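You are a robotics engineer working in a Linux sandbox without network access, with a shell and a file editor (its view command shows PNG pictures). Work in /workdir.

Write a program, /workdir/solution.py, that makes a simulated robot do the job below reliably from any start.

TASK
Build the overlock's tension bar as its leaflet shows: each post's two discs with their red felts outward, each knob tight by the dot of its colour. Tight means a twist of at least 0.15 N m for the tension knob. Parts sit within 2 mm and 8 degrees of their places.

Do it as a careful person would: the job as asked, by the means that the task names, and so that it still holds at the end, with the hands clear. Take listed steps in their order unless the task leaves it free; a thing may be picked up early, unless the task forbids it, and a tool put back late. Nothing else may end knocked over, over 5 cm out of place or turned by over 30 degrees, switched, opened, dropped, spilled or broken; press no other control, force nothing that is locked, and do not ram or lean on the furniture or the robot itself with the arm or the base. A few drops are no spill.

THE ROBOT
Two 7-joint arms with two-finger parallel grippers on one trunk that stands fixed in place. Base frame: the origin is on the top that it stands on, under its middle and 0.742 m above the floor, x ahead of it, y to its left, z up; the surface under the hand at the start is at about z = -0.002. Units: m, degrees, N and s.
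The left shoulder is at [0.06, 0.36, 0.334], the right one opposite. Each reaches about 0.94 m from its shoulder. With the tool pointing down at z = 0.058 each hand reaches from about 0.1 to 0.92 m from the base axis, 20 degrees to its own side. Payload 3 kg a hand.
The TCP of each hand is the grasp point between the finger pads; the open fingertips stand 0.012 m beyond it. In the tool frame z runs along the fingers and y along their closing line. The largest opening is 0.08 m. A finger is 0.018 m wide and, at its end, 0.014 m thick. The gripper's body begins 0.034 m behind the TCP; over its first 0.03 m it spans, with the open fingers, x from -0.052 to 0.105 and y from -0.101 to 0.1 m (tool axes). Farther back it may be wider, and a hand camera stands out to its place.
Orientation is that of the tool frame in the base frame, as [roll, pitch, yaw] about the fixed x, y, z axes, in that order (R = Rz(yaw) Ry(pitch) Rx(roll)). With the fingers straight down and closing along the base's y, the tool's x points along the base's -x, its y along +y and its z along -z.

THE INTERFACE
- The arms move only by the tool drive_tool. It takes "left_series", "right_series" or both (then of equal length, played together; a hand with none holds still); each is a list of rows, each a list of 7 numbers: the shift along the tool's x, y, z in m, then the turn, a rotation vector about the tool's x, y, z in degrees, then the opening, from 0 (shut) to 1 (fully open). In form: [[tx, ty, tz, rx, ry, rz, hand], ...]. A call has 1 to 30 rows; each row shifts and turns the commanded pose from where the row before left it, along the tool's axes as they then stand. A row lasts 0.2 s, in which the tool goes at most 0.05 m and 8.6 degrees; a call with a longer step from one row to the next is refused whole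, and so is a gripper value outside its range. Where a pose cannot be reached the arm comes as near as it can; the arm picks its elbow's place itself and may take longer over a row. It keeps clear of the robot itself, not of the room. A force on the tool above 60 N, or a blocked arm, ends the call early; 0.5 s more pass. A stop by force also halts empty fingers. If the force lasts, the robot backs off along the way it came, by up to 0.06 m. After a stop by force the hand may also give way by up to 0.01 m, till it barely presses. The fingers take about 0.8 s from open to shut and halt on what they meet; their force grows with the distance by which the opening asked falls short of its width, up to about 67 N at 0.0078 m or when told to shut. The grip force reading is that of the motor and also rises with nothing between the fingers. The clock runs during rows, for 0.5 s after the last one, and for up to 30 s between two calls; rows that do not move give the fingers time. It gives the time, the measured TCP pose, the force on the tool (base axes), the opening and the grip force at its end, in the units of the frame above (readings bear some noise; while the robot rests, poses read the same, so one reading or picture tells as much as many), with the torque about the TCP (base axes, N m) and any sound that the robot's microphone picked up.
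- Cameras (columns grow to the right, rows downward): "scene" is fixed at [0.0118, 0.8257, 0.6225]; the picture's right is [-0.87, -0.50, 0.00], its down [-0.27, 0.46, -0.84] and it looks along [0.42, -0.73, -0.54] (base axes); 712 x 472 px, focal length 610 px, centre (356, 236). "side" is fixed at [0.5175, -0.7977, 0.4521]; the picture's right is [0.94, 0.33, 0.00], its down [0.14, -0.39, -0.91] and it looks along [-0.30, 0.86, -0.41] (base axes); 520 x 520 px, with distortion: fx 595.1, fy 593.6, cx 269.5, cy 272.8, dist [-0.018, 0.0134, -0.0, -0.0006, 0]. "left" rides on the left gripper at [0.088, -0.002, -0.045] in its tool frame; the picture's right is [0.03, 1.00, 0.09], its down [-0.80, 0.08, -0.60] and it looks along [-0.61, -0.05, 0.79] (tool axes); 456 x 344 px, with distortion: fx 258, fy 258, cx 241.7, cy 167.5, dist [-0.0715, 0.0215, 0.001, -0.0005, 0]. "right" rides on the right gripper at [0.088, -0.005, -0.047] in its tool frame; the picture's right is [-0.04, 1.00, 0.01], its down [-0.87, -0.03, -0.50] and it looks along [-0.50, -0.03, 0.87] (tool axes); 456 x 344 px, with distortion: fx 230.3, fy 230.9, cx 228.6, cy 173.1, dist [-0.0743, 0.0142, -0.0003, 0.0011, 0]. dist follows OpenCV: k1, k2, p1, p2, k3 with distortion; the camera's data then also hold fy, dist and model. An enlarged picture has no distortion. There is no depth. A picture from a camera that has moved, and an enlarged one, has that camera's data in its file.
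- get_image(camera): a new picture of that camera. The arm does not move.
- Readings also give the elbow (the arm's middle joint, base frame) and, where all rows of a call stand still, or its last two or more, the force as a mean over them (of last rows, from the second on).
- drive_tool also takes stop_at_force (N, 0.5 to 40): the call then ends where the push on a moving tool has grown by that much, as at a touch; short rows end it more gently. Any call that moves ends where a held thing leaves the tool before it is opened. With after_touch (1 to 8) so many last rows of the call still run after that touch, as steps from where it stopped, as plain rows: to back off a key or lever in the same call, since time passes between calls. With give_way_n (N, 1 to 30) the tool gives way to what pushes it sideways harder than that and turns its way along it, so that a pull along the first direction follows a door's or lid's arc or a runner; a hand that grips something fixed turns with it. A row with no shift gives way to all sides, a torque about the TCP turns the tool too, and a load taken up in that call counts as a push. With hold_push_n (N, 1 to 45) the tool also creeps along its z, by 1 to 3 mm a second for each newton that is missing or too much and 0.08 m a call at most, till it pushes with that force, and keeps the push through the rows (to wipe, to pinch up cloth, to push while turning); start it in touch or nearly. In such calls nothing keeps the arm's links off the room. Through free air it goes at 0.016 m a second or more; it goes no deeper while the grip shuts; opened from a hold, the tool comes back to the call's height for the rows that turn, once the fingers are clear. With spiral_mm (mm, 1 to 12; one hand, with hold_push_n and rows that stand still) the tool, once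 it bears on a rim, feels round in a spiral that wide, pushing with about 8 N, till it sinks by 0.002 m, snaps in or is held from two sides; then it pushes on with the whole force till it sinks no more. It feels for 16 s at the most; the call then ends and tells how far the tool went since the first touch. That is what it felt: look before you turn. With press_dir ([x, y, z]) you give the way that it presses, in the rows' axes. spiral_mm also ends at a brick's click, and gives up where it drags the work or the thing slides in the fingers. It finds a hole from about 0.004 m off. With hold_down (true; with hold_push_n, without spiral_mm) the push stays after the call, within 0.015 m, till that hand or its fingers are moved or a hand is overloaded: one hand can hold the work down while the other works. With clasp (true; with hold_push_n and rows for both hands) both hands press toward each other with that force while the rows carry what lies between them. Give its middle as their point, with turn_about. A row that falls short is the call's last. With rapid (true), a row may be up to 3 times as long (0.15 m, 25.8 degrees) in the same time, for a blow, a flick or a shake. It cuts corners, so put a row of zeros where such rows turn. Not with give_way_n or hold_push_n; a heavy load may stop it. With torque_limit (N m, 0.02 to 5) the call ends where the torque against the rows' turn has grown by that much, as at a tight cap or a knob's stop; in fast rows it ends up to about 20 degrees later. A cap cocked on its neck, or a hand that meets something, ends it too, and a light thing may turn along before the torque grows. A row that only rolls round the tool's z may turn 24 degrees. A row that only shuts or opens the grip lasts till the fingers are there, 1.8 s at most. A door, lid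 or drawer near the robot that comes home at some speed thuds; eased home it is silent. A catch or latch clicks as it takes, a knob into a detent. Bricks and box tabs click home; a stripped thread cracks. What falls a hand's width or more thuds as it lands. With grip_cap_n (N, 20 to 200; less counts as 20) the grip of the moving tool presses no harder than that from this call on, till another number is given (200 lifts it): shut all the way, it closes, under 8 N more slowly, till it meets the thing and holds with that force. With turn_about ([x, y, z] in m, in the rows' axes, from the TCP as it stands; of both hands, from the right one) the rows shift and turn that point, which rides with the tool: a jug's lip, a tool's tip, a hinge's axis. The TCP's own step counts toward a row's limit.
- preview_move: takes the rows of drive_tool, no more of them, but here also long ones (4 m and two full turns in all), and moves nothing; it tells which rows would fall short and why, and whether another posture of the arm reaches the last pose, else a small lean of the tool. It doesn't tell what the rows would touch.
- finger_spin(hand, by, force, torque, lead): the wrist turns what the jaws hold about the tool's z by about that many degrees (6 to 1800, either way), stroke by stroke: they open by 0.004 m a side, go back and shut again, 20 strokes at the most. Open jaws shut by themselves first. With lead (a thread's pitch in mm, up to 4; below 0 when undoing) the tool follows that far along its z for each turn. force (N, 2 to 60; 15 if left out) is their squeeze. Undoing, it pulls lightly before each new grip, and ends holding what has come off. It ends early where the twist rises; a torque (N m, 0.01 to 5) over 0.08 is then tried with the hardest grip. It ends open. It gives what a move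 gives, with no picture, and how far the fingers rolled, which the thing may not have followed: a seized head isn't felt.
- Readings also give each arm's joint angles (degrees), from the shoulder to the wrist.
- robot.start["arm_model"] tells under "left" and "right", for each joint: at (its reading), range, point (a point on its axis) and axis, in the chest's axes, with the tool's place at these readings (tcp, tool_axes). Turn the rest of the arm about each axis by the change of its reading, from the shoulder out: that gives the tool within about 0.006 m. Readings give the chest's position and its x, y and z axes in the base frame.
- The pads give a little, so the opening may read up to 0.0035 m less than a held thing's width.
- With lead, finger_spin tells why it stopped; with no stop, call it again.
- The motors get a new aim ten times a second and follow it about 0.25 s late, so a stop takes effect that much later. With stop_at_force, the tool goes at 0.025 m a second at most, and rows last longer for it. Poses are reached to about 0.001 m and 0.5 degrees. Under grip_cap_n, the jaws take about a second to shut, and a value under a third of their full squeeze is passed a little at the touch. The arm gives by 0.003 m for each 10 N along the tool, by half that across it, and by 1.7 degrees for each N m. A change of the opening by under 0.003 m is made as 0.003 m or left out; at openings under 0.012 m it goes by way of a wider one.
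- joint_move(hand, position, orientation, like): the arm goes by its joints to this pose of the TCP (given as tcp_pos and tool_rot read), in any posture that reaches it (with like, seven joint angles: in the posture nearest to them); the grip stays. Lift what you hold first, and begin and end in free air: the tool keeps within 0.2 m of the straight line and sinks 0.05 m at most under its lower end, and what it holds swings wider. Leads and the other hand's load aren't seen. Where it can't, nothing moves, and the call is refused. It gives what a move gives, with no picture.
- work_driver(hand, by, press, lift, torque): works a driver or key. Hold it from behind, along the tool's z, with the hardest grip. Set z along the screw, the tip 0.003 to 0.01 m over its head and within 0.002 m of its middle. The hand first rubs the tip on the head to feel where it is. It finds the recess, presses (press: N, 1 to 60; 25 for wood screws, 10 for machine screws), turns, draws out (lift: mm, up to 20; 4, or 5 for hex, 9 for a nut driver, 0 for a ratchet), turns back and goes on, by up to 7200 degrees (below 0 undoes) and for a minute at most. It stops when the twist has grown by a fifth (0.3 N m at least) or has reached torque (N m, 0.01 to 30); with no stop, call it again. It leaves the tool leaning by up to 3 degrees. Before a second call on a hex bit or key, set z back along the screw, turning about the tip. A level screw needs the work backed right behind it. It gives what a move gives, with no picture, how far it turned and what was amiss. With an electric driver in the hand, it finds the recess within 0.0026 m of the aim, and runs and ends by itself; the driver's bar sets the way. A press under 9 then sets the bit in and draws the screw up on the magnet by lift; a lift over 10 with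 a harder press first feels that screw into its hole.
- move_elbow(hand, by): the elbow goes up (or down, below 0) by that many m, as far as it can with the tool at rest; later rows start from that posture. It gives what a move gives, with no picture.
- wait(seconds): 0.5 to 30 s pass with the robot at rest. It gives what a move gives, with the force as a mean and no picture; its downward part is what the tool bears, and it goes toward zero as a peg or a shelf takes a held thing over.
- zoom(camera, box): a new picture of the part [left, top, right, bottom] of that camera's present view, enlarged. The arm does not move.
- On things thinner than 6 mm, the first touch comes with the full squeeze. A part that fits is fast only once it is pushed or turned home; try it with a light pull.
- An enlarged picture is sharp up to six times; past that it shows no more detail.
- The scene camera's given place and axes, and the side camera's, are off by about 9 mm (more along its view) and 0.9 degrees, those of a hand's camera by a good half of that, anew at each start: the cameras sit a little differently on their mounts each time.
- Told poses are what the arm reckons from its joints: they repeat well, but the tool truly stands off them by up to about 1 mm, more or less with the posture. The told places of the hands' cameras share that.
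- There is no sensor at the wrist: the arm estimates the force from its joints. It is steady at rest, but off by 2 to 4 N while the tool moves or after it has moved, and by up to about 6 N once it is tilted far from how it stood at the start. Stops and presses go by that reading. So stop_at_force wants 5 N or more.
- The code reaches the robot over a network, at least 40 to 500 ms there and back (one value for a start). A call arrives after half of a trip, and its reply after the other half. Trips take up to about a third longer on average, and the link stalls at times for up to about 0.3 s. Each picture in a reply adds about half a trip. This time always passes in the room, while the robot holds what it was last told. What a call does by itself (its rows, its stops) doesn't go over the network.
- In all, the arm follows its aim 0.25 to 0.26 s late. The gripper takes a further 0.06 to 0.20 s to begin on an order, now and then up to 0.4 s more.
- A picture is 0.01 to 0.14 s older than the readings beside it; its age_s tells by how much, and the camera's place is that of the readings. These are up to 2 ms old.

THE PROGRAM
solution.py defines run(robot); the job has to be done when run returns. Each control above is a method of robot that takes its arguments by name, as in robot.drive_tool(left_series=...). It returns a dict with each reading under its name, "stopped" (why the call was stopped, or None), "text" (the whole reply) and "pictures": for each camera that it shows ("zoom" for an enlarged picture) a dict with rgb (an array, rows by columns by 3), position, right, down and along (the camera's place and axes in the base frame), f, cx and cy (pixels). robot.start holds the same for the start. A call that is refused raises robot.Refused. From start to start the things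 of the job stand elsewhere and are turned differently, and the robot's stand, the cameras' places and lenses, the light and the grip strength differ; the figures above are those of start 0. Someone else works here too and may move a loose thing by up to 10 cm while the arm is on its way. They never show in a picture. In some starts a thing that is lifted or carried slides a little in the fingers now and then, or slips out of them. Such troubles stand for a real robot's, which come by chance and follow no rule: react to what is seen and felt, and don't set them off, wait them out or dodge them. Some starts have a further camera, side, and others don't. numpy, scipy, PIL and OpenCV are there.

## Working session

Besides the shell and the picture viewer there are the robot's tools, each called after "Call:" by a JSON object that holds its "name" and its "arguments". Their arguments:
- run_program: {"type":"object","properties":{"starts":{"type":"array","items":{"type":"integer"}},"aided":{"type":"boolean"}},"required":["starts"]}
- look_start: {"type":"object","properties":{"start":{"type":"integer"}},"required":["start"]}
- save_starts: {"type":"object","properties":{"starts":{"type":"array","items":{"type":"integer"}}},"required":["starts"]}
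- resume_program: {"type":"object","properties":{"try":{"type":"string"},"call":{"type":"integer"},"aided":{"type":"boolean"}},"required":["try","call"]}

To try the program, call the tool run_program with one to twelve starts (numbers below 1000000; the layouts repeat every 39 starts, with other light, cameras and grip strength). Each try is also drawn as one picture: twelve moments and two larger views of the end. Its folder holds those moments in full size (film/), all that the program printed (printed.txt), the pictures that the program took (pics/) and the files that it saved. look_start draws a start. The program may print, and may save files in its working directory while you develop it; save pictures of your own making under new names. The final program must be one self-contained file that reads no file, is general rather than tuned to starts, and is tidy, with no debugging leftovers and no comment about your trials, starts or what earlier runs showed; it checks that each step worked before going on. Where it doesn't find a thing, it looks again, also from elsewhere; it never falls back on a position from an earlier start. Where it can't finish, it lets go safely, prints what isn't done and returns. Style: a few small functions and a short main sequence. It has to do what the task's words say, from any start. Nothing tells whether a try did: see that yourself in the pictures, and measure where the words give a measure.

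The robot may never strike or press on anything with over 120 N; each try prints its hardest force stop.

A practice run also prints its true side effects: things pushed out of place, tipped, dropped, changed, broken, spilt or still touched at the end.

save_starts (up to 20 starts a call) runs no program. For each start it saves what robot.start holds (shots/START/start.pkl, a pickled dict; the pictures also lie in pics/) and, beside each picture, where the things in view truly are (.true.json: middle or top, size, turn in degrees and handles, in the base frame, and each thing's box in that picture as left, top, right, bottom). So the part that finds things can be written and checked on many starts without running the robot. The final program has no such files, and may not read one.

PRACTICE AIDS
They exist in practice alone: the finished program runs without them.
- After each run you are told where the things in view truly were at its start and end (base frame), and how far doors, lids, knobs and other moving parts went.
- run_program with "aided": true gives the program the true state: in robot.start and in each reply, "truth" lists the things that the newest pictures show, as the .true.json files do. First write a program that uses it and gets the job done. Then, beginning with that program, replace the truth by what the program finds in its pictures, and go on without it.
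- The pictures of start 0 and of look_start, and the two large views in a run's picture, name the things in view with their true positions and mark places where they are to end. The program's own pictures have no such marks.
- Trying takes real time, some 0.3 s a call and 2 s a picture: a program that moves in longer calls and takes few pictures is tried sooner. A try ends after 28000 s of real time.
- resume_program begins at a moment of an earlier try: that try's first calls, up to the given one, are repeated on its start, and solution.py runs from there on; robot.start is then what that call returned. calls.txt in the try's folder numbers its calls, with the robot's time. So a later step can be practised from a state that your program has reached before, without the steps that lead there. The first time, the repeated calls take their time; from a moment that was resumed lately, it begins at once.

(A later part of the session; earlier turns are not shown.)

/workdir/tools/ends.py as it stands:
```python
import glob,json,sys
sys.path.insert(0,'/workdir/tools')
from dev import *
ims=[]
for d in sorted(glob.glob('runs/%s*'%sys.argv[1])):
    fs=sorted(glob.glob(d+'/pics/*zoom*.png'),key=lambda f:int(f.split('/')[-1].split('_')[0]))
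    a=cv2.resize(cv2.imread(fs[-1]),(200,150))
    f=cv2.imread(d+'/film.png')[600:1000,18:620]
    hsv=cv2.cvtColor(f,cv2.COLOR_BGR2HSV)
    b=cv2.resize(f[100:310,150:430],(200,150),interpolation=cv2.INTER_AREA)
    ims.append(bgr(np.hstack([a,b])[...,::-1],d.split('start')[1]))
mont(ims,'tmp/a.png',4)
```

Call:
{"name": "run_program", "arguments": {"starts": [2054,2055,2056,2057,2058,2059,2060,2061,2062,2063,2064,2065]}}

```text
start 2054: the program ran to its end; ended at 1527 s after 715 calls; force stops 0; side effects: none; picture: runs/074_start2054/film.png
truly, at the start (base frame, m): tension bar middle [0.256, 0.028, 0.029], turned -176.0 degrees; tension disc middle [0.35, -0.195, 0.018], turned -105.0 degrees; tension disc middle [0.44, -0.185, 0.018], turned 79.0 degrees; needle spring middle [0.397, 0.343, 0.015], turned 81.0 degrees; tension disc middle [0.446, -0.236, 0.018], turned -97.0 degrees; tension disc middle [0.356, -0.246, 0.018], turned -101.0 degrees; needle spring middle [0.296, 0.178, 0.015], turned -145.0 degrees; tension disc middle [0.362, -0.298, 0.018], turned -77.0 degrees; tension disc middle [0.451, -0.288, 0.018], turned -80.0 degrees; looper spring middle [0.293, -0.251, 0.007], turned 166.0 degrees; tension disc middle [0.457, -0.34, 0.018], turned 87.0 degrees; tension disc middle [0.367, -0.349, 0.018], turned 100.0 degrees; looper spring middle [0.328, 0.28, 0.015], turned 136.0 degrees; tension knob middle [0.441, 0.327, 0.016], turned -116.0 degrees; tension knob middle [0.412, -0.17, 0.016], turned -177.0 degrees; tension knob middle [0.362, 0.203, 0.016], turned -136.0 degrees
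truly, at the end (base frame, m): tension bar middle [0.254, 0.024, 0.029], turned -177.0 degrees; tension disc middle [0.348, 0.026, 0.031], turned -88.0 degrees; tension disc middle [0.162, 0.016, 0.035], turned 162.0 degrees; needle spring middle [0.286, 0.022, 0.044], turned 37.0 degrees; tension disc middle [0.223, 0.019, 0.031], turned -65.0 degrees; tension disc middle [0.286, 0.023, 0.035], turned -65.0 degrees; needle spring middle [0.347, 0.026, 0.044], turned -155.0 degrees; tension disc middle [0.286, 0.022, 0.031], turned -66.0 degrees; tension disc middle [0.224, 0.019, 0.035], turned -21.0 degrees; looper spring middle [0.162, 0.016, 0.044], turned 162.0 degrees; tension disc middle [0.162, 0.015, 0.031], turned -89.0 degrees; tension disc middle [0.347, 0.026, 0.035], turned 43.0 degrees; looper spring middle [0.224, 0.02, 0.044], turned 114.0 degrees; tension knob middle [0.347, 0.025, 0.062], turned -106.0 degrees; tension knob middle [0.285, 0.022, 0.062], turned -77.0 degrees; tension knob middle [0.224, 0.019, 0.062], turned -60.0 degrees

start 2055: the program ran to its end; ended at 1477 s after 697 calls; force stops 0; side effects: none; picture: runs/074_start2055/film.png
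truly, at the start (base frame, m): tension bar middle [0.259, 0.016, 0.027], turned -177.0 degrees; tension disc middle [0.293, 0.379, 0.016], turned 81.0 degrees; tension disc middle [0.383, 0.377, 0.016], turned -71.0 degrees; needle spring middle [0.271, -0.195, 0.013], turned 154.0 degrees; tension disc middle [0.382, 0.325, 0.016], turned 100.0 degrees; tension disc middle [0.292, 0.327, 0.016], turned 92.0 degrees; needle spring middle [0.439, -0.133, 0.005], turned -52.0 degrees; tension disc middle [0.292, 0.275, 0.016], turned 80.0 degrees; tension disc middle [0.381, 0.273, 0.016], turned 80.0 degrees; looper spring middle [0.258, -0.356, 0.005], turned -107.0 degrees; tension disc middle [0.38, 0.222, 0.016], turned 84.0 degrees; tension disc middle [0.29, 0.223, 0.016], turned 112.0 degrees; looper spring middle [0.338, -0.209, 0.013], turned -132.0 degrees; tension knob middle [0.445, -0.229, 0.014], turned 23.0 degrees; tension knob middle [0.369, -0.136, 0.012], turned 71.0 degrees; tension knob middle [0.441, -0.343, 0.014], turned 144.0 degrees
truly, at the end (base frame, m): tension bar middle [0.261, 0.011, 0.027], turned 178.0 degrees; tension disc middle [0.354, 0.005, 0.029], turned -147.0 degrees; tension disc middle [0.168, 0.012, 0.033], turned -177.0 degrees; needle spring middle [0.354, 0.004, 0.043], turned -174.0 degrees; tension disc middle [0.23, 0.009, 0.029], turned 54.0 degrees; tension disc middle [0.292, 0.007, 0.033], turned 62.0 degrees; needle spring middle [0.292, 0.007, 0.043], turned -145.0 degrees; tension disc middle [0.292, 0.007, 0.029], turned 47.0 degrees; tension disc middle [0.23, 0.009, 0.033], turned 32.0 degrees; looper spring middle [0.23, 0.009, 0.043], turned -21.0 degrees; tension disc middle [0.168, 0.012, 0.029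], turned -9.0 degrees; tension disc middle [0.354, 0.005, 0.033], turned 79.0 degrees; looper spring middle [0.168, 0.012, 0.043], turned 137.0 degrees; tension knob middle [0.354, 0.005, 0.06], turned -176.0 degrees; tension knob middle [0.292, 0.007, 0.06], turned 165.0 degrees; tension knob middle [0.23, 0.009, 0.06], turned -33.0 degrees

start 2056: the program ran to its end; ended at 1473 s after 708 calls; force stops 0; side effects: none; picture: runs/074_start2056/film.png
truly, at the start (base frame, m): tension bar middle [0.299, 0.033, 0.024], turned 111.0 degrees; tension disc middle [0.341, -0.198, 0.013], turned -84.0 degrees; tension disc middle [0.43, -0.197, 0.013], turned 83.0 degrees; needle spring middle [0.238, 0.328, 0.01], turned -171.0 degrees; tension disc middle [0.431, -0.249, 0.013], turned 95.0 degrees; tension disc middle [0.341, -0.25, 0.013], turned 72.0 degrees; needle spring middle [0.398, 0.244, 0.01], turned 142.0 degrees; tension disc middle [0.341, -0.302, 0.013], turned -78.0 degrees; tension disc middle [0.431, -0.302, 0.013], turned -93.0 degrees; looper spring middle [0.249, 0.411, 0.01], turned 89.0 degrees; tension disc middle [0.432, -0.354, 0.013], turned 85.0 degrees; tension disc middle [0.342, -0.354, 0.013], turned -72.0 degrees; looper spring middle [0.378, 0.331, 0.01], turned 39.0 degrees; tension knob middle [0.293, 0.325, 0.011], turned 163.0 degrees; tension knob middle [0.331, 0.272, 0.011], turned 13.0 degrees; tension knob middle [0.343, 0.407, 0.011], turned 165.0 degrees
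truly, at the end (base frame, m): tension bar middle [0.297, 0.033, 0.024], turned 110.0 degrees; tension disc middle [0.327, -0.055, 0.026], turned -137.0 degrees; tension disc middle [0.262, 0.119, 0.03], turned -151.0 degrees; needle spring middle [0.327, -0.055, 0.039], turned 58.0 degrees; tension disc middle [0.284, 0.061, 0.026], turned 55.0 degrees; tension disc middle [0.305, 0.003, 0.03], turned 17.0 degrees; needle spring middle [0.305, 0.004, 0.039], turned 42.0 degrees; tension disc middle [0.305, 0.004, 0.026], turned -136.0 degrees; tension disc middle [0.284, 0.062, 0.03], turned -136.0 degrees; looper spring middle [0.263, 0.119, 0.04], turned 108.0 degrees; tension disc middle [0.262, 0.119, 0.026], turned -121.0 degrees; tension disc middle [0.327, -0.055, 0.03], turned -112.0 degrees; looper spring middle [0.284, 0.062, 0.04], turned -121.0 degrees; tension knob middle [0.327, -0.055, 0.057], turned 152.0 degrees; tension knob middle [0.305, 0.003, 0.057], turned 20.0 degrees; tension knob middle [0.284, 0.061, 0.057], turned -127.0 degrees

start 2057: the program ran to its end; ended at 1614 s after 730 calls; force stops 0; side effects: none; picture: runs/074_start2057/film.png
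truly, at the start (base frame, m): tension bar middle [0.257, 0.045, 0.03], turned 2.0 degrees; tension disc middle [0.34, -0.22, 0.019], turned -73.0 degrees; tension disc middle [0.43, -0.228, 0.019], turned 81.0 degrees; needle spring middle [0.239, 0.191, 0.016], turned -118.0 degrees; tension disc middle [0.425, -0.28, 0.019], turned -77.0 degrees; tension disc middle [0.336, -0.272, 0.019], turned 69.0 degrees; needle spring middle [0.329, -0.175, 0.008], turned 82.0 degrees; tension disc middle [0.331, -0.324, 0.019], turned 79.0 degrees; tension disc middle [0.42, -0.332, 0.019], turned -84.0 degrees; looper spring middle [0.376, 0.35, 0.016], turned -40.0 degrees; tension disc middle [0.415, -0.384, 0.019], turned -96.0 degrees; tension disc middle [0.326, -0.375, 0.019], turned -105.0 degrees; looper spring middle [0.287, 0.266, 0.016], turned 101.0 degrees; tension knob middle [0.359, 0.214, 0.017], turned 41.0 degrees; tension knob middle [0.406, -0.181, 0.009], turned 42.0 degrees; tension knob middle [0.35, 0.283, 0.017], turned -123.0 degrees
truly, at the end (base frame, m): tension bar middle [0.256, 0.043, 0.03], turned 2.0 degrees; tension disc middle [0.164, 0.043, 0.031], turned -88.0 degrees; tension disc middle [0.286, 0.048, 0.035], turned 116.0 degrees; needle spring middle [0.225, 0.045, 0.045], turned -148.0 degrees; tension disc middle [0.225, 0.045, 0.031], turned -65.0 degrees; tension disc middle [0.225, 0.045, 0.035], turned 76.0 degrees; needle spring middle [0.163, 0.043, 0.045], turned 70.0 degrees; tension disc middle [0.287, 0.048, 0.031], turned 120.0 degrees; tension disc middle [0.349, 0.05, 0.035], turned -35.0 degrees; looper spring middle [0.287, 0.048, 0.045], turned -81.0 degrees; tension disc middle [0.349, 0.05, 0.031], turned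 -48.0 degrees; tension disc middle [0.164, 0.043, 0.035], turned 133.0 degrees; looper spring middle [0.349, 0.05, 0.045], turned 90.0 degrees; tension knob middle [0.163, 0.042, 0.063], turned 71.0 degrees; tension knob middle [0.225, 0.045, 0.063], turned 148.0 degrees; tension knob middle [0.287, 0.047, 0.063], turned -54.0 degrees

start 2058: the program ran to its end; ended at 1588 s after 755 calls; force stops 0; side effects: none; picture: runs/074_start2058/film.png
truly, at the start (base frame, m): tension bar middle [0.242, 0.028, 0.022], turned -106.0 degrees; tension disc middle [0.251, 0.39, 0.011], turned 84.0 degrees; tension disc middle [0.339, 0.371, 0.011], turned 89.0 degrees; needle spring middle [0.204, -0.236, 0.0], turned -139.0 degrees; tension disc middle [0.328, 0.32, 0.011], turned 80.0 degrees; tension disc middle [0.24, 0.339, 0.011], turned -88.0 degrees; needle spring middle [0.366, -0.363, 0.008], turned -155.0 degrees; tension disc middle [0.229, 0.288, 0.011], turned -116.0 degrees; tension disc middle [0.317, 0.269, 0.011], turned -94.0 degrees; looper spring middle [0.22, -0.296, 0.008], turned 138.0 degrees; tension disc middle [0.306, 0.218, 0.011], turned 77.0 degrees; tension disc middle [0.218, 0.237, 0.011], turned 66.0 degrees; looper spring middle [0.245, -0.255, 0.008], turned -7.0 degrees; tension knob middle [0.332, -0.334, 0.009], turned -18.0 degrees; tension knob middle [0.307, -0.176, 0.009], turned 28.0 degrees; tension knob middle [0.37, -0.279, 0.009], turned -44.0 degrees
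truly, at the end (base frame, m): tension bar middle [0.238, 0.033, 0.022], turned -107.0 degrees; tension disc middle [0.232, 0.002, 0.023], turned 38.0 degrees; tension disc middle [0.25, 0.061, 0.027], turned -85.0 degrees; needle spring middle [0.25, 0.061, 0.037], turned -174.0 degrees; tension disc middle [0.25, 0.062, 0.023], turned 123.0 degrees; tension disc middle [0.232, 0.003, 0.027], turned -85.0 degrees; needle spring middle [0.268, 0.121, 0.037], turned 39.0 degrees; tension disc middle [0.269, 0.121, 0.023], turned -85.0 degrees; tension disc middle [0.269, 0.121, 0.027], turned -52.0 degrees; looper spring middle [0.233, 0.003, 0.037], turned 96.0 degrees; tension disc middle [0.214, -0.057, 0.023], turned 141.0 degrees; tension disc middle [0.214, -0.056, 0.027], turned 95.0 degrees; looper spring middle [0.214, -0.056, 0.037], turned -70.0 degrees; tension knob middle [0.268, 0.121, 0.055], turned 45.0 degrees; tension knob middle [0.25, 0.062, 0.055], turned -156.0 degrees; tension knob middle [0.232, 0.002, 0.055], turned 176.0 degrees

start 2059: the program ran to its end; ended at 1761 s after 720 calls; force stops 0; side effects: none; picture: runs/074_start2059/film.png
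truly, at the start (base frame, m): tension bar middle [0.254, -0.046, 0.027], turned 5.0 degrees; tension disc middle [0.346, 0.386, 0.016], turned 56.0 degrees; tension disc middle [0.435, 0.37, 0.016], turned 95.0 degrees; needle spring middle [0.392, -0.376, 0.013], turned -38.0 degrees; tension disc middle [0.426, 0.318, 0.016], turned 88.0 degrees; tension disc middle [0.337, 0.335, 0.016], turned -94.0 degrees; needle spring middle [0.231, -0.319, 0.013], turned 127.0 degrees; tension disc middle [0.328, 0.283, 0.016], turned -101.0 degrees; tension disc middle [0.416, 0.267, 0.016], turned 61.0 degrees; looper spring middle [0.411, -0.236, 0.013], turned -46.0 degrees; tension disc middle [0.407, 0.216, 0.016], turned 71.0 degrees; tension disc middle [0.318, 0.232, 0.016], turned 87.0 degrees; looper spring middle [0.288, -0.304, 0.013], turned -103.0 degrees; tension knob middle [0.343, -0.319, 0.015], turned 36.0 degrees; tension knob middle [0.371, -0.235, 0.015], turned 172.0 degrees; tension knob middle [0.415, -0.194, 0.015], turned 32.0 degrees
truly, at the end (base frame, m): tension bar middle [0.255, -0.041, 0.027], turned 3.0 degrees; tension disc middle [0.224, -0.039, 0.029], turned 114.0 degrees; tension disc middle [0.348, -0.033, 0.033], turned 53.0 degrees; needle spring middle [0.162, -0.043, 0.043], turned 55.0 degrees; tension disc middle [0.286, -0.036, 0.029], turned 45.0 degrees; tension disc middle [0.224, -0.04, 0.033], turned -111.0 degrees; needle spring middle [0.224, -0.04, 0.043], turned -170.0 degrees; tension disc middle [0.162, -0.043, 0.029], turned -81.0 degrees; tension disc middle [0.286, -0.036, 0.033], turned 25.0 degrees; looper spring middle [0.286, -0.036, 0.043], turned 25.0 degrees; tension disc middle [0.348, -0.032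, 0.029], turned 71.0 degrees; tension disc middle [0.162, -0.043, 0.033], turned 101.0 degrees; looper spring middle [0.348, -0.032, 0.043], turned -63.0 degrees; tension knob middle [0.162, -0.043, 0.06], turned 156.0 degrees; tension knob middle [0.224, -0.04, 0.06], turned -48.0 degrees; tension knob middle [0.286, -0.036, 0.06], turned -138.0 degrees

start 2060: the program ran to its end; ended at 1463 s after 775 calls; force stops 0; side effects: none; picture: runs/074_start2060/film.png
truly, at the start (base frame, m): tension bar middle [0.324, -0.012, 0.028], turned -162.0 degrees; tension disc middle [0.301, 0.307, 0.017], turned 103.0 degrees; tension disc middle [0.391, 0.309, 0.017], turned -105.0 degrees; needle spring middle [0.462, -0.375, 0.014], turned -158.0 degrees; tension disc middle [0.392, 0.257, 0.017], turned -99.0 degrees; tension disc middle [0.302, 0.255, 0.017], turned 111.0 degrees; needle spring middle [0.334, -0.431, 0.006], turned -83.0 degrees; tension disc middle [0.303, 0.203, 0.017], turned -87.0 degrees; tension disc middle [0.393, 0.205, 0.017], turned -96.0 degrees; looper spring middle [0.278, -0.433, 0.007], turned -5.0 degrees; tension disc middle [0.393, 0.153, 0.017], turned -108.0 degrees; tension disc middle [0.304, 0.15, 0.017], turned -81.0 degrees; looper spring middle [0.272, -0.234, 0.014], turned -30.0 degrees; tension knob middle [0.394, -0.345, 0.016], turned -167.0 degrees; tension knob middle [0.461, -0.228, 0.016], turned 5.0 degrees; tension knob middle [0.41, -0.441, 0.008], turned -48.0 degrees
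truly, at the end (base frame, m): tension bar middle [0.321, -0.005, 0.028], turned -163.0 degrees; tension disc middle [0.411, 0.02, 0.03], turned 86.0 degrees; tension disc middle [0.293, -0.017, 0.034], turned -118.0 degrees; needle spring middle [0.411, 0.021, 0.044], turned -50.0 degrees; tension disc middle [0.293, -0.017, 0.03], turned -111.0 degrees; tension disc middle [0.411, 0.02, 0.034], turned 98.0 degrees; needle spring middle [0.352, 0.002, 0.044], turned -156.0 degrees; tension disc middle [0.352, 0.002, 0.03], turned -86.0 degrees; tension disc middle [0.233, -0.035, 0.034], turned -96.0 degrees; looper spring middle [0.233, -0.036, 0.044], turned -6.0 degrees; tension disc middle [0.234, -0.035, 0.03], turned -100.0 degrees; tension disc middle [0.352, 0.002, 0.034], turned -79.0 degrees; tension knob middle [0.411, 0.02, 0.061], turned -13.0 degrees; tension knob middle [0.352, 0.001, 0.061], turned -156.0 degrees; tension knob middle [0.293, -0.017, 0.061], turned 108.0 degrees; tension knob middle [0.233, -0.036, 0.061], turned 83.0 degrees
the white spring on the blue post: it lies differently
the white spring on the blue post: it had to be stood upright first
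tightening the blue knob: it got away from the fingers

start 2061: the program ran to its end; ended at 1479 s after 737 calls; force stops 0; side effects: none; picture: runs/074_start2061/film.png
truly, at the start (base frame, m): tension bar middle [0.273, -0.013, 0.025], turned 38.0 degrees; tension disc middle [0.364, -0.211, 0.013], turned -98.0 degrees; tension disc middle [0.454, -0.203, 0.013], turned -94.0 degrees; needle spring middle [0.524, -0.25, 0.002], turned 169.0 degrees; tension disc middle [0.459, -0.254, 0.013], turned -76.0 degrees; tension disc middle [0.369, -0.263, 0.013], turned 109.0 degrees; needle spring middle [0.317, -0.181, 0.002], turned -22.0 degrees; tension disc middle [0.374, -0.315, 0.013], turned -77.0 degrees; tension disc middle [0.463, -0.306, 0.013], turned 77.0 degrees; looper spring middle [0.219, 0.201, 0.01], turned -6.0 degrees; tension disc middle [0.468, -0.357, 0.013], turned 82.0 degrees; tension disc middle [0.379, -0.366, 0.013], turned 84.0 degrees; looper spring middle [0.21, 0.278, 0.01], turned 109.0 degrees; tension knob middle [0.379, 0.377, 0.012], turned 114.0 degrees; tension knob middle [0.321, 0.256, 0.012], turned 72.0 degrees; tension knob middle [0.296, 0.212, 0.012], turned 96.0 degrees
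truly, at the end (base frame, m): tension bar middle [0.271, -0.011, 0.025], turned 33.0 degrees; tension disc middle [0.191, -0.059, 0.026], turned -37.0 degrees; tension disc middle [0.347, 0.043, 0.03], turned -34.0 degrees; needle spring middle [0.243, -0.026, 0.04], turned -128.0 degrees; tension disc middle [0.295, 0.008, 0.026], turned -13.0 degrees; tension disc middle [0.191, -0.059, 0.03], turned 156.0 degrees; needle spring middle [0.191, -0.059, 0.04], turned 10.0 degrees; tension disc middle [0.243, -0.025, 0.026], turned -15.0 degrees; looper spring middle [0.347, 0.042, 0.04], turned -2.0 degrees; tension disc middle [0.347, 0.042, 0.026], turned 160.0 degrees; tension disc middle [0.242, -0.026, 0.03], turned 162.0 degrees; looper spring middle [0.295, 0.008, 0.04], turned 82.0 degrees; tension knob middle [0.191, -0.059, 0.058], turned 156.0 degrees; tension knob middle [0.243, -0.025, 0.058], turned -174.0 degrees; tension knob middle [0.295, 0.009, 0.058], turned 177.0 degrees; tension knob middle [0.347, 0.042, 0.058], turned 82.0 degrees
the black spring on the red post: the right arm stopped: stopped in row 11 (right hand): the held thing left the tool; the commanded pose is now the measured one
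the black spring on the red post: it lies differently

start 2062: the program ran to its end; ended at 2899 s after 1610 calls; force stops 0; side effects: none; picture: runs/074_start2062/film.png
truly, at the start (base frame, m): tension bar middle [0.266, 0.107, 0.022], turned -62.0 degrees; tension disc middle [0.168, 0.479, 0.011], turned 96.0 degrees; tension disc middle [0.256, 0.495, 0.011], turned -84.0 degrees; needle spring middle [0.268, -0.062, 0.0], turned 12.0 degrees; tension disc middle [0.266, 0.444, 0.011], turned -70.0 degrees; tension disc middle [0.177, 0.427, 0.011], turned -66.0 degrees; needle spring middle [0.418, -0.182, 0.008], turned -120.0 degrees; tension disc middle [0.187, 0.376, 0.011], turned 103.0 degrees; tension disc middle [0.275, 0.393, 0.011], turned 87.0 degrees; looper spring middle [0.305, -0.265, 0.0], turned 167.0 degrees; tension disc middle [0.285, 0.342, 0.011], turned 93.0 degrees; tension disc middle [0.197, 0.325, 0.011], turned -73.0 degrees; looper spring middle [0.505, -0.232, 0.0], turned 11.0 degrees; tension knob middle [0.36, -0.162, 0.009], turned -108.0 degrees; tension knob middle [0.461, -0.14, 0.009], turned 117.0 degrees; tension knob middle [0.453, -0.243, 0.006], turned 159.0 degrees
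truly, at the end (base frame, m): tension bar middle [0.266, 0.105, 0.022], turned -62.0 degrees; tension disc middle [0.312, 0.024, 0.024], turned 80.0 degrees; tension disc middle [0.312, 0.024, 0.028], turned -28.0 degrees; needle spring middle [0.255, 0.133, 0.038], turned -116.0 degrees; tension disc middle [0.226, 0.189, 0.024], turned -11.0 degrees; tension disc middle [0.283, 0.079, 0.028], turned -53.0 degrees; needle spring middle [0.226, 0.189, 0.038], turned 11.0 degrees; tension disc middle [0.255, 0.133, 0.024], turned -18.0 degrees; tension disc middle [0.255, 0.134, 0.028], turned 50.0 degrees; looper spring middle [0.312, 0.024, 0.038], turned 143.0 degrees; tension disc middle [0.284, 0.079, 0.024], turned -30.0 degrees; tension disc middle [0.226, 0.189, 0.028], turned -31.0 degrees; looper spring middle [0.283, 0.079, 0.038], turned -161.0 degrees; tension knob middle [0.226, 0.189, 0.055], turned 113.0 degrees; tension knob middle [0.255, 0.134, 0.055], turned -57.0 degrees; tension knob middle [0.283, 0.079, 0.055], turned -136.0 degrees
the black spring on the red post: no hand can get there
the black spring on the red post: it had to be stood upright first
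the black spring on the red post: no hand can get there
the black spring on the red post: it lies differently
the black spring on the red post: this is a white spring
the black spring on the red post: no hand can get there
the black spring on the red post: it had to be stood upright first
the black spring on the red post: it lies differently
the black spring on the red post: it had to be stood upright first
the black spring on the red post: this is a white spring
the black spring on the red post: this is a white spring
the black spring on the red post: it had to be stood upright first
the white spring on the green post: it lies differently
the red knob on the red post: the right arm stopped: stopped in row 6 (right hand): the held thing left the tool; the commanded pose is now the measured one

start 2063: the program ran to its end; ended at 1654 s after 723 calls; force stops 0; side effects: none; picture: runs/074_start2063/film.png
truly, at the start (base frame, m): tension bar middle [0.31, 0.015, 0.024], turned -96.0 degrees; tension disc middle [0.343, 0.413, 0.012], turned 86.0 degrees; tension disc middle [0.432, 0.422, 0.012], turned -77.0 degrees; needle spring middle [0.316, -0.238, 0.009], turned -1.0 degrees; tension disc middle [0.438, 0.371, 0.012], turned 78.0 degrees; tension disc middle [0.349, 0.36, 0.012], turned -87.0 degrees; needle spring middle [0.494, -0.3, 0.009], turned -89.0 degrees; tension disc middle [0.354, 0.309, 0.012], turned -85.0 degrees; tension disc middle [0.443, 0.319, 0.012], turned 113.0 degrees; looper spring middle [0.341, -0.225, 0.009], turned -81.0 degrees; tension disc middle [0.449, 0.267, 0.012], turned 91.0 degrees; tension disc middle [0.359, 0.258, 0.012], turned 102.0 degrees; looper spring middle [0.337, -0.348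, 0.009], turned -144.0 degrees; tension knob middle [0.391, -0.305, 0.011], turned -121.0 degrees; tension knob middle [0.447, -0.213, 0.011], turned 90.0 degrees; tension knob middle [0.427, -0.32, 0.011], turned 176.0 degrees
truly, at the end (base frame, m): tension bar middle [0.309, 0.02, 0.024], turned -97.0 degrees; tension disc middle [0.316, 0.05, 0.025], turned -146.0 degrees; tension disc middle [0.307, -0.011, 0.029], turned 126.0 degrees; needle spring middle [0.323, 0.112, 0.039], turned 126.0 degrees; tension disc middle [0.307, -0.011, 0.025], turned -67.0 degrees; tension disc middle [0.316, 0.051, 0.029], turned 104.0 degrees; needle spring middle [0.316, 0.05, 0.039], turned 50.0 degrees; tension disc middle [0.323, 0.112, 0.025], turned -19.0 degrees; tension disc middle [0.3, -0.073, 0.029], turned -30.0 degrees; looper spring middle [0.3, -0.073, 0.039], turned -165.0 degrees; tension disc middle [0.3, -0.072, 0.025], turned -37.0 degrees; tension disc middle [0.323, 0.112, 0.029], turned 153.0 degrees; looper spring middle [0.308, -0.011, 0.039], turned 150.0 degrees; tension knob middle [0.323, 0.112, 0.056], turned 129.0 degrees; tension knob middle [0.315, 0.05, 0.056], turned -67.0 degrees; tension knob middle [0.308, -0.011, 0.056], turned 45.0 degrees

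start 2064: the program ran to its end; ended at 1686 s after 744 calls; force stops 0; side effects: none; picture: runs/074_start2064/film.png
truly, at the start (base frame, m): tension bar middle [0.387, 0.083, 0.024], turned 117.0 degrees; tension disc middle [0.216, 0.407, 0.013], turned 91.0 degrees; tension disc middle [0.306, 0.413, 0.013], turned 99.0 degrees; needle spring middle [0.354, -0.097, 0.002], turned 164.0 degrees; tension disc middle [0.309, 0.361, 0.013], turned 93.0 degrees; tension disc middle [0.22, 0.355, 0.013], turned 94.0 degrees; needle spring middle [0.38, -0.194, 0.01], turned -55.0 degrees; tension disc middle [0.224, 0.303, 0.013], turned 86.0 degrees; tension disc middle [0.314, 0.31, 0.013], turned -68.0 degrees; looper spring middle [0.499, -0.129, 0.002], turned 169.0 degrees; tension disc middle [0.318, 0.258, 0.013], turned -91.0 degrees; tension disc middle [0.228, 0.251, 0.013], turned -104.0 degrees; looper spring middle [0.309, -0.151, 0.01], turned 16.0 degrees; tension knob middle [0.42, -0.261, 0.012], turned -104.0 degrees; tension knob middle [0.406, -0.096, 0.004], turned -38.0 degrees; tension knob middle [0.444, -0.299, 0.012], turned 13.0 degrees
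truly, at the end (base frame, m): tension bar middle [0.385, 0.082, 0.024], turned 116.0 degrees; tension disc middle [0.341, 0.164, 0.026], turned -105.0 degrees; tension disc middle [0.424, -0.002, 0.03], turned 143.0 degrees; needle spring middle [0.424, -0.002, 0.04], turned 97.0 degrees; tension disc middle [0.369, 0.108, 0.026], turned 2.0 degrees; tension disc middle [0.342, 0.164, 0.03], turned -59.0 degrees; needle spring middle [0.396, 0.052, 0.04], turned -75.0 degrees; tension disc middle [0.396, 0.053, 0.026], turned -38.0 degrees; tension disc middle [0.396, 0.053, 0.03], turned -162.0 degrees; looper spring middle [0.341, 0.164, 0.04], turned -179.0 degrees; tension disc middle [0.424, -0.002, 0.026], turned 177.0 degrees; tension disc middle [0.369, 0.108, 0.03], turned 146.0 degrees; looper spring middle [0.369, 0.109, 0.04], turned -36.0 degrees; tension knob middle [0.424, -0.003, 0.057], turned -60.0 degrees; tension knob middle [0.396, 0.053, 0.057], turned -34.0 degrees; tension knob middle [0.369, 0.108, 0.057], turned 74.0 degrees

start 2065: the program ran to its end; ended at 1339 s after 705 calls; force stops 0; side effects: none; picture: runs/074_start2065/film.png
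truly, at the start (base frame, m): tension bar middle [0.334, 0.054, 0.021], turned 180.0 degrees; tension disc middle [0.302, 0.38, 0.01], turned 96.0 degrees; tension disc middle [0.392, 0.378, 0.01], turned -100.0 degrees; needle spring middle [0.291, -0.374, 0.007], turned 104.0 degrees; tension disc middle [0.391, 0.326, 0.01], turned 83.0 degrees; tension disc middle [0.301, 0.328, 0.01], turned -91.0 degrees; needle spring middle [0.332, -0.281, 0.007], turned 112.0 degrees; tension disc middle [0.3, 0.276, 0.01], turned -111.0 degrees; tension disc middle [0.39, 0.274, 0.01], turned -92.0 degrees; looper spring middle [0.28, -0.127, -0.001], turned -68.0 degrees; tension disc middle [0.388, 0.222, 0.01], turned 95.0 degrees; tension disc middle [0.298, 0.224, 0.01], turned -107.0 degrees; looper spring middle [0.343, -0.184, 0.007], turned -87.0 degrees; tension knob middle [0.39, -0.379, 0.008], turned -116.0 degrees; tension knob middle [0.398, -0.31, 0.008], turned 124.0 degrees; tension knob middle [0.394, -0.236, 0.008], turned 117.0 degrees
truly, at the end (base frame, m): tension bar middle [0.33, 0.051, 0.021], turned 180.0 degrees; tension disc middle [0.361, 0.048, 0.023], turned -127.0 degrees; tension disc middle [0.237, 0.049, 0.027], turned -146.0 degrees; needle spring middle [0.361, 0.048, 0.037], turned 134.0 degrees; tension disc middle [0.237, 0.048, 0.023], turned 39.0 degrees; tension disc middle [0.361, 0.048, 0.027], turned -117.0 degrees; needle spring middle [0.423, 0.049, 0.037], turned 125.0 degrees; tension disc middle [0.423, 0.048, 0.023], turned -142.0 degrees; tension disc middle [0.299, 0.048, 0.027], turned -120.0 degrees; looper spring middle [0.237, 0.048, 0.037], turned -54.0 degrees; tension disc middle [0.299, 0.048, 0.023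], turned 80.0 degrees; tension disc middle [0.423, 0.049, 0.027], turned -139.0 degrees; looper spring middle [0.299, 0.048, 0.037], turned -67.0 degrees; tension knob middle [0.423, 0.048, 0.054], turned 24.0 degrees; tension knob middle [0.361, 0.048, 0.054], turned -108.0 degrees; tension knob middle [0.299, 0.048, 0.054], turned -121.0 degrees
```

```bash
cd /workdir && python tools/ends.py 074
```

```text
(no output)
```

View /workdir/tmp/a.png

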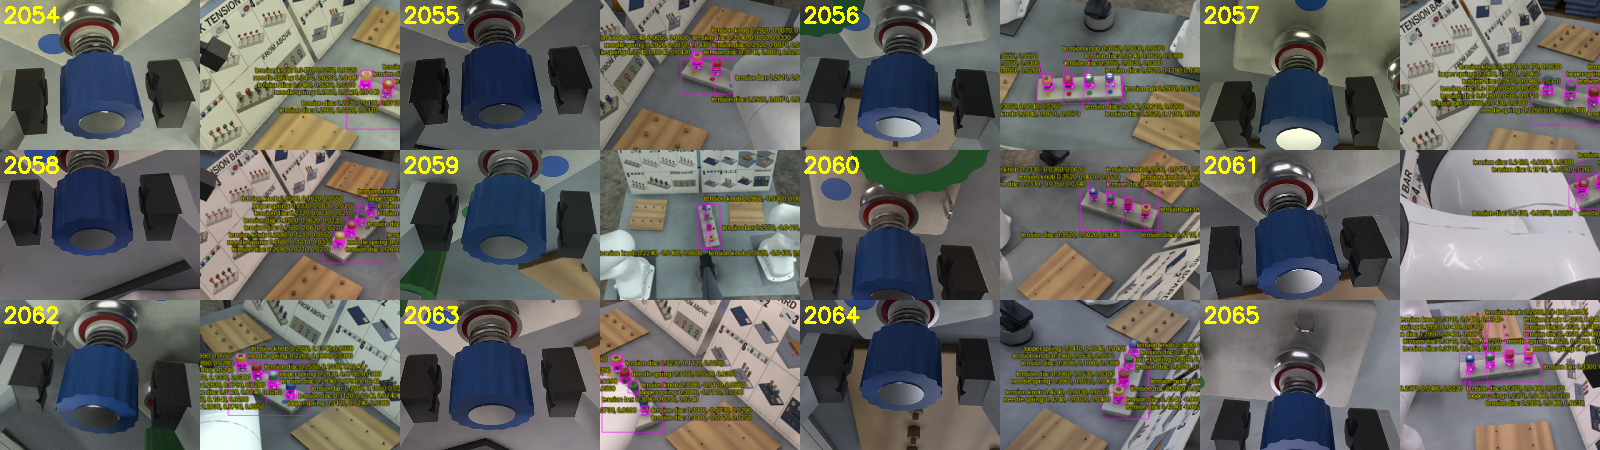

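```bash
cd /workdir && cmp solution.py tmp/final_v5.py && echo same && rm -rf tmp/src_074 && cp -r src tmp/src_074
```

```text
same
```

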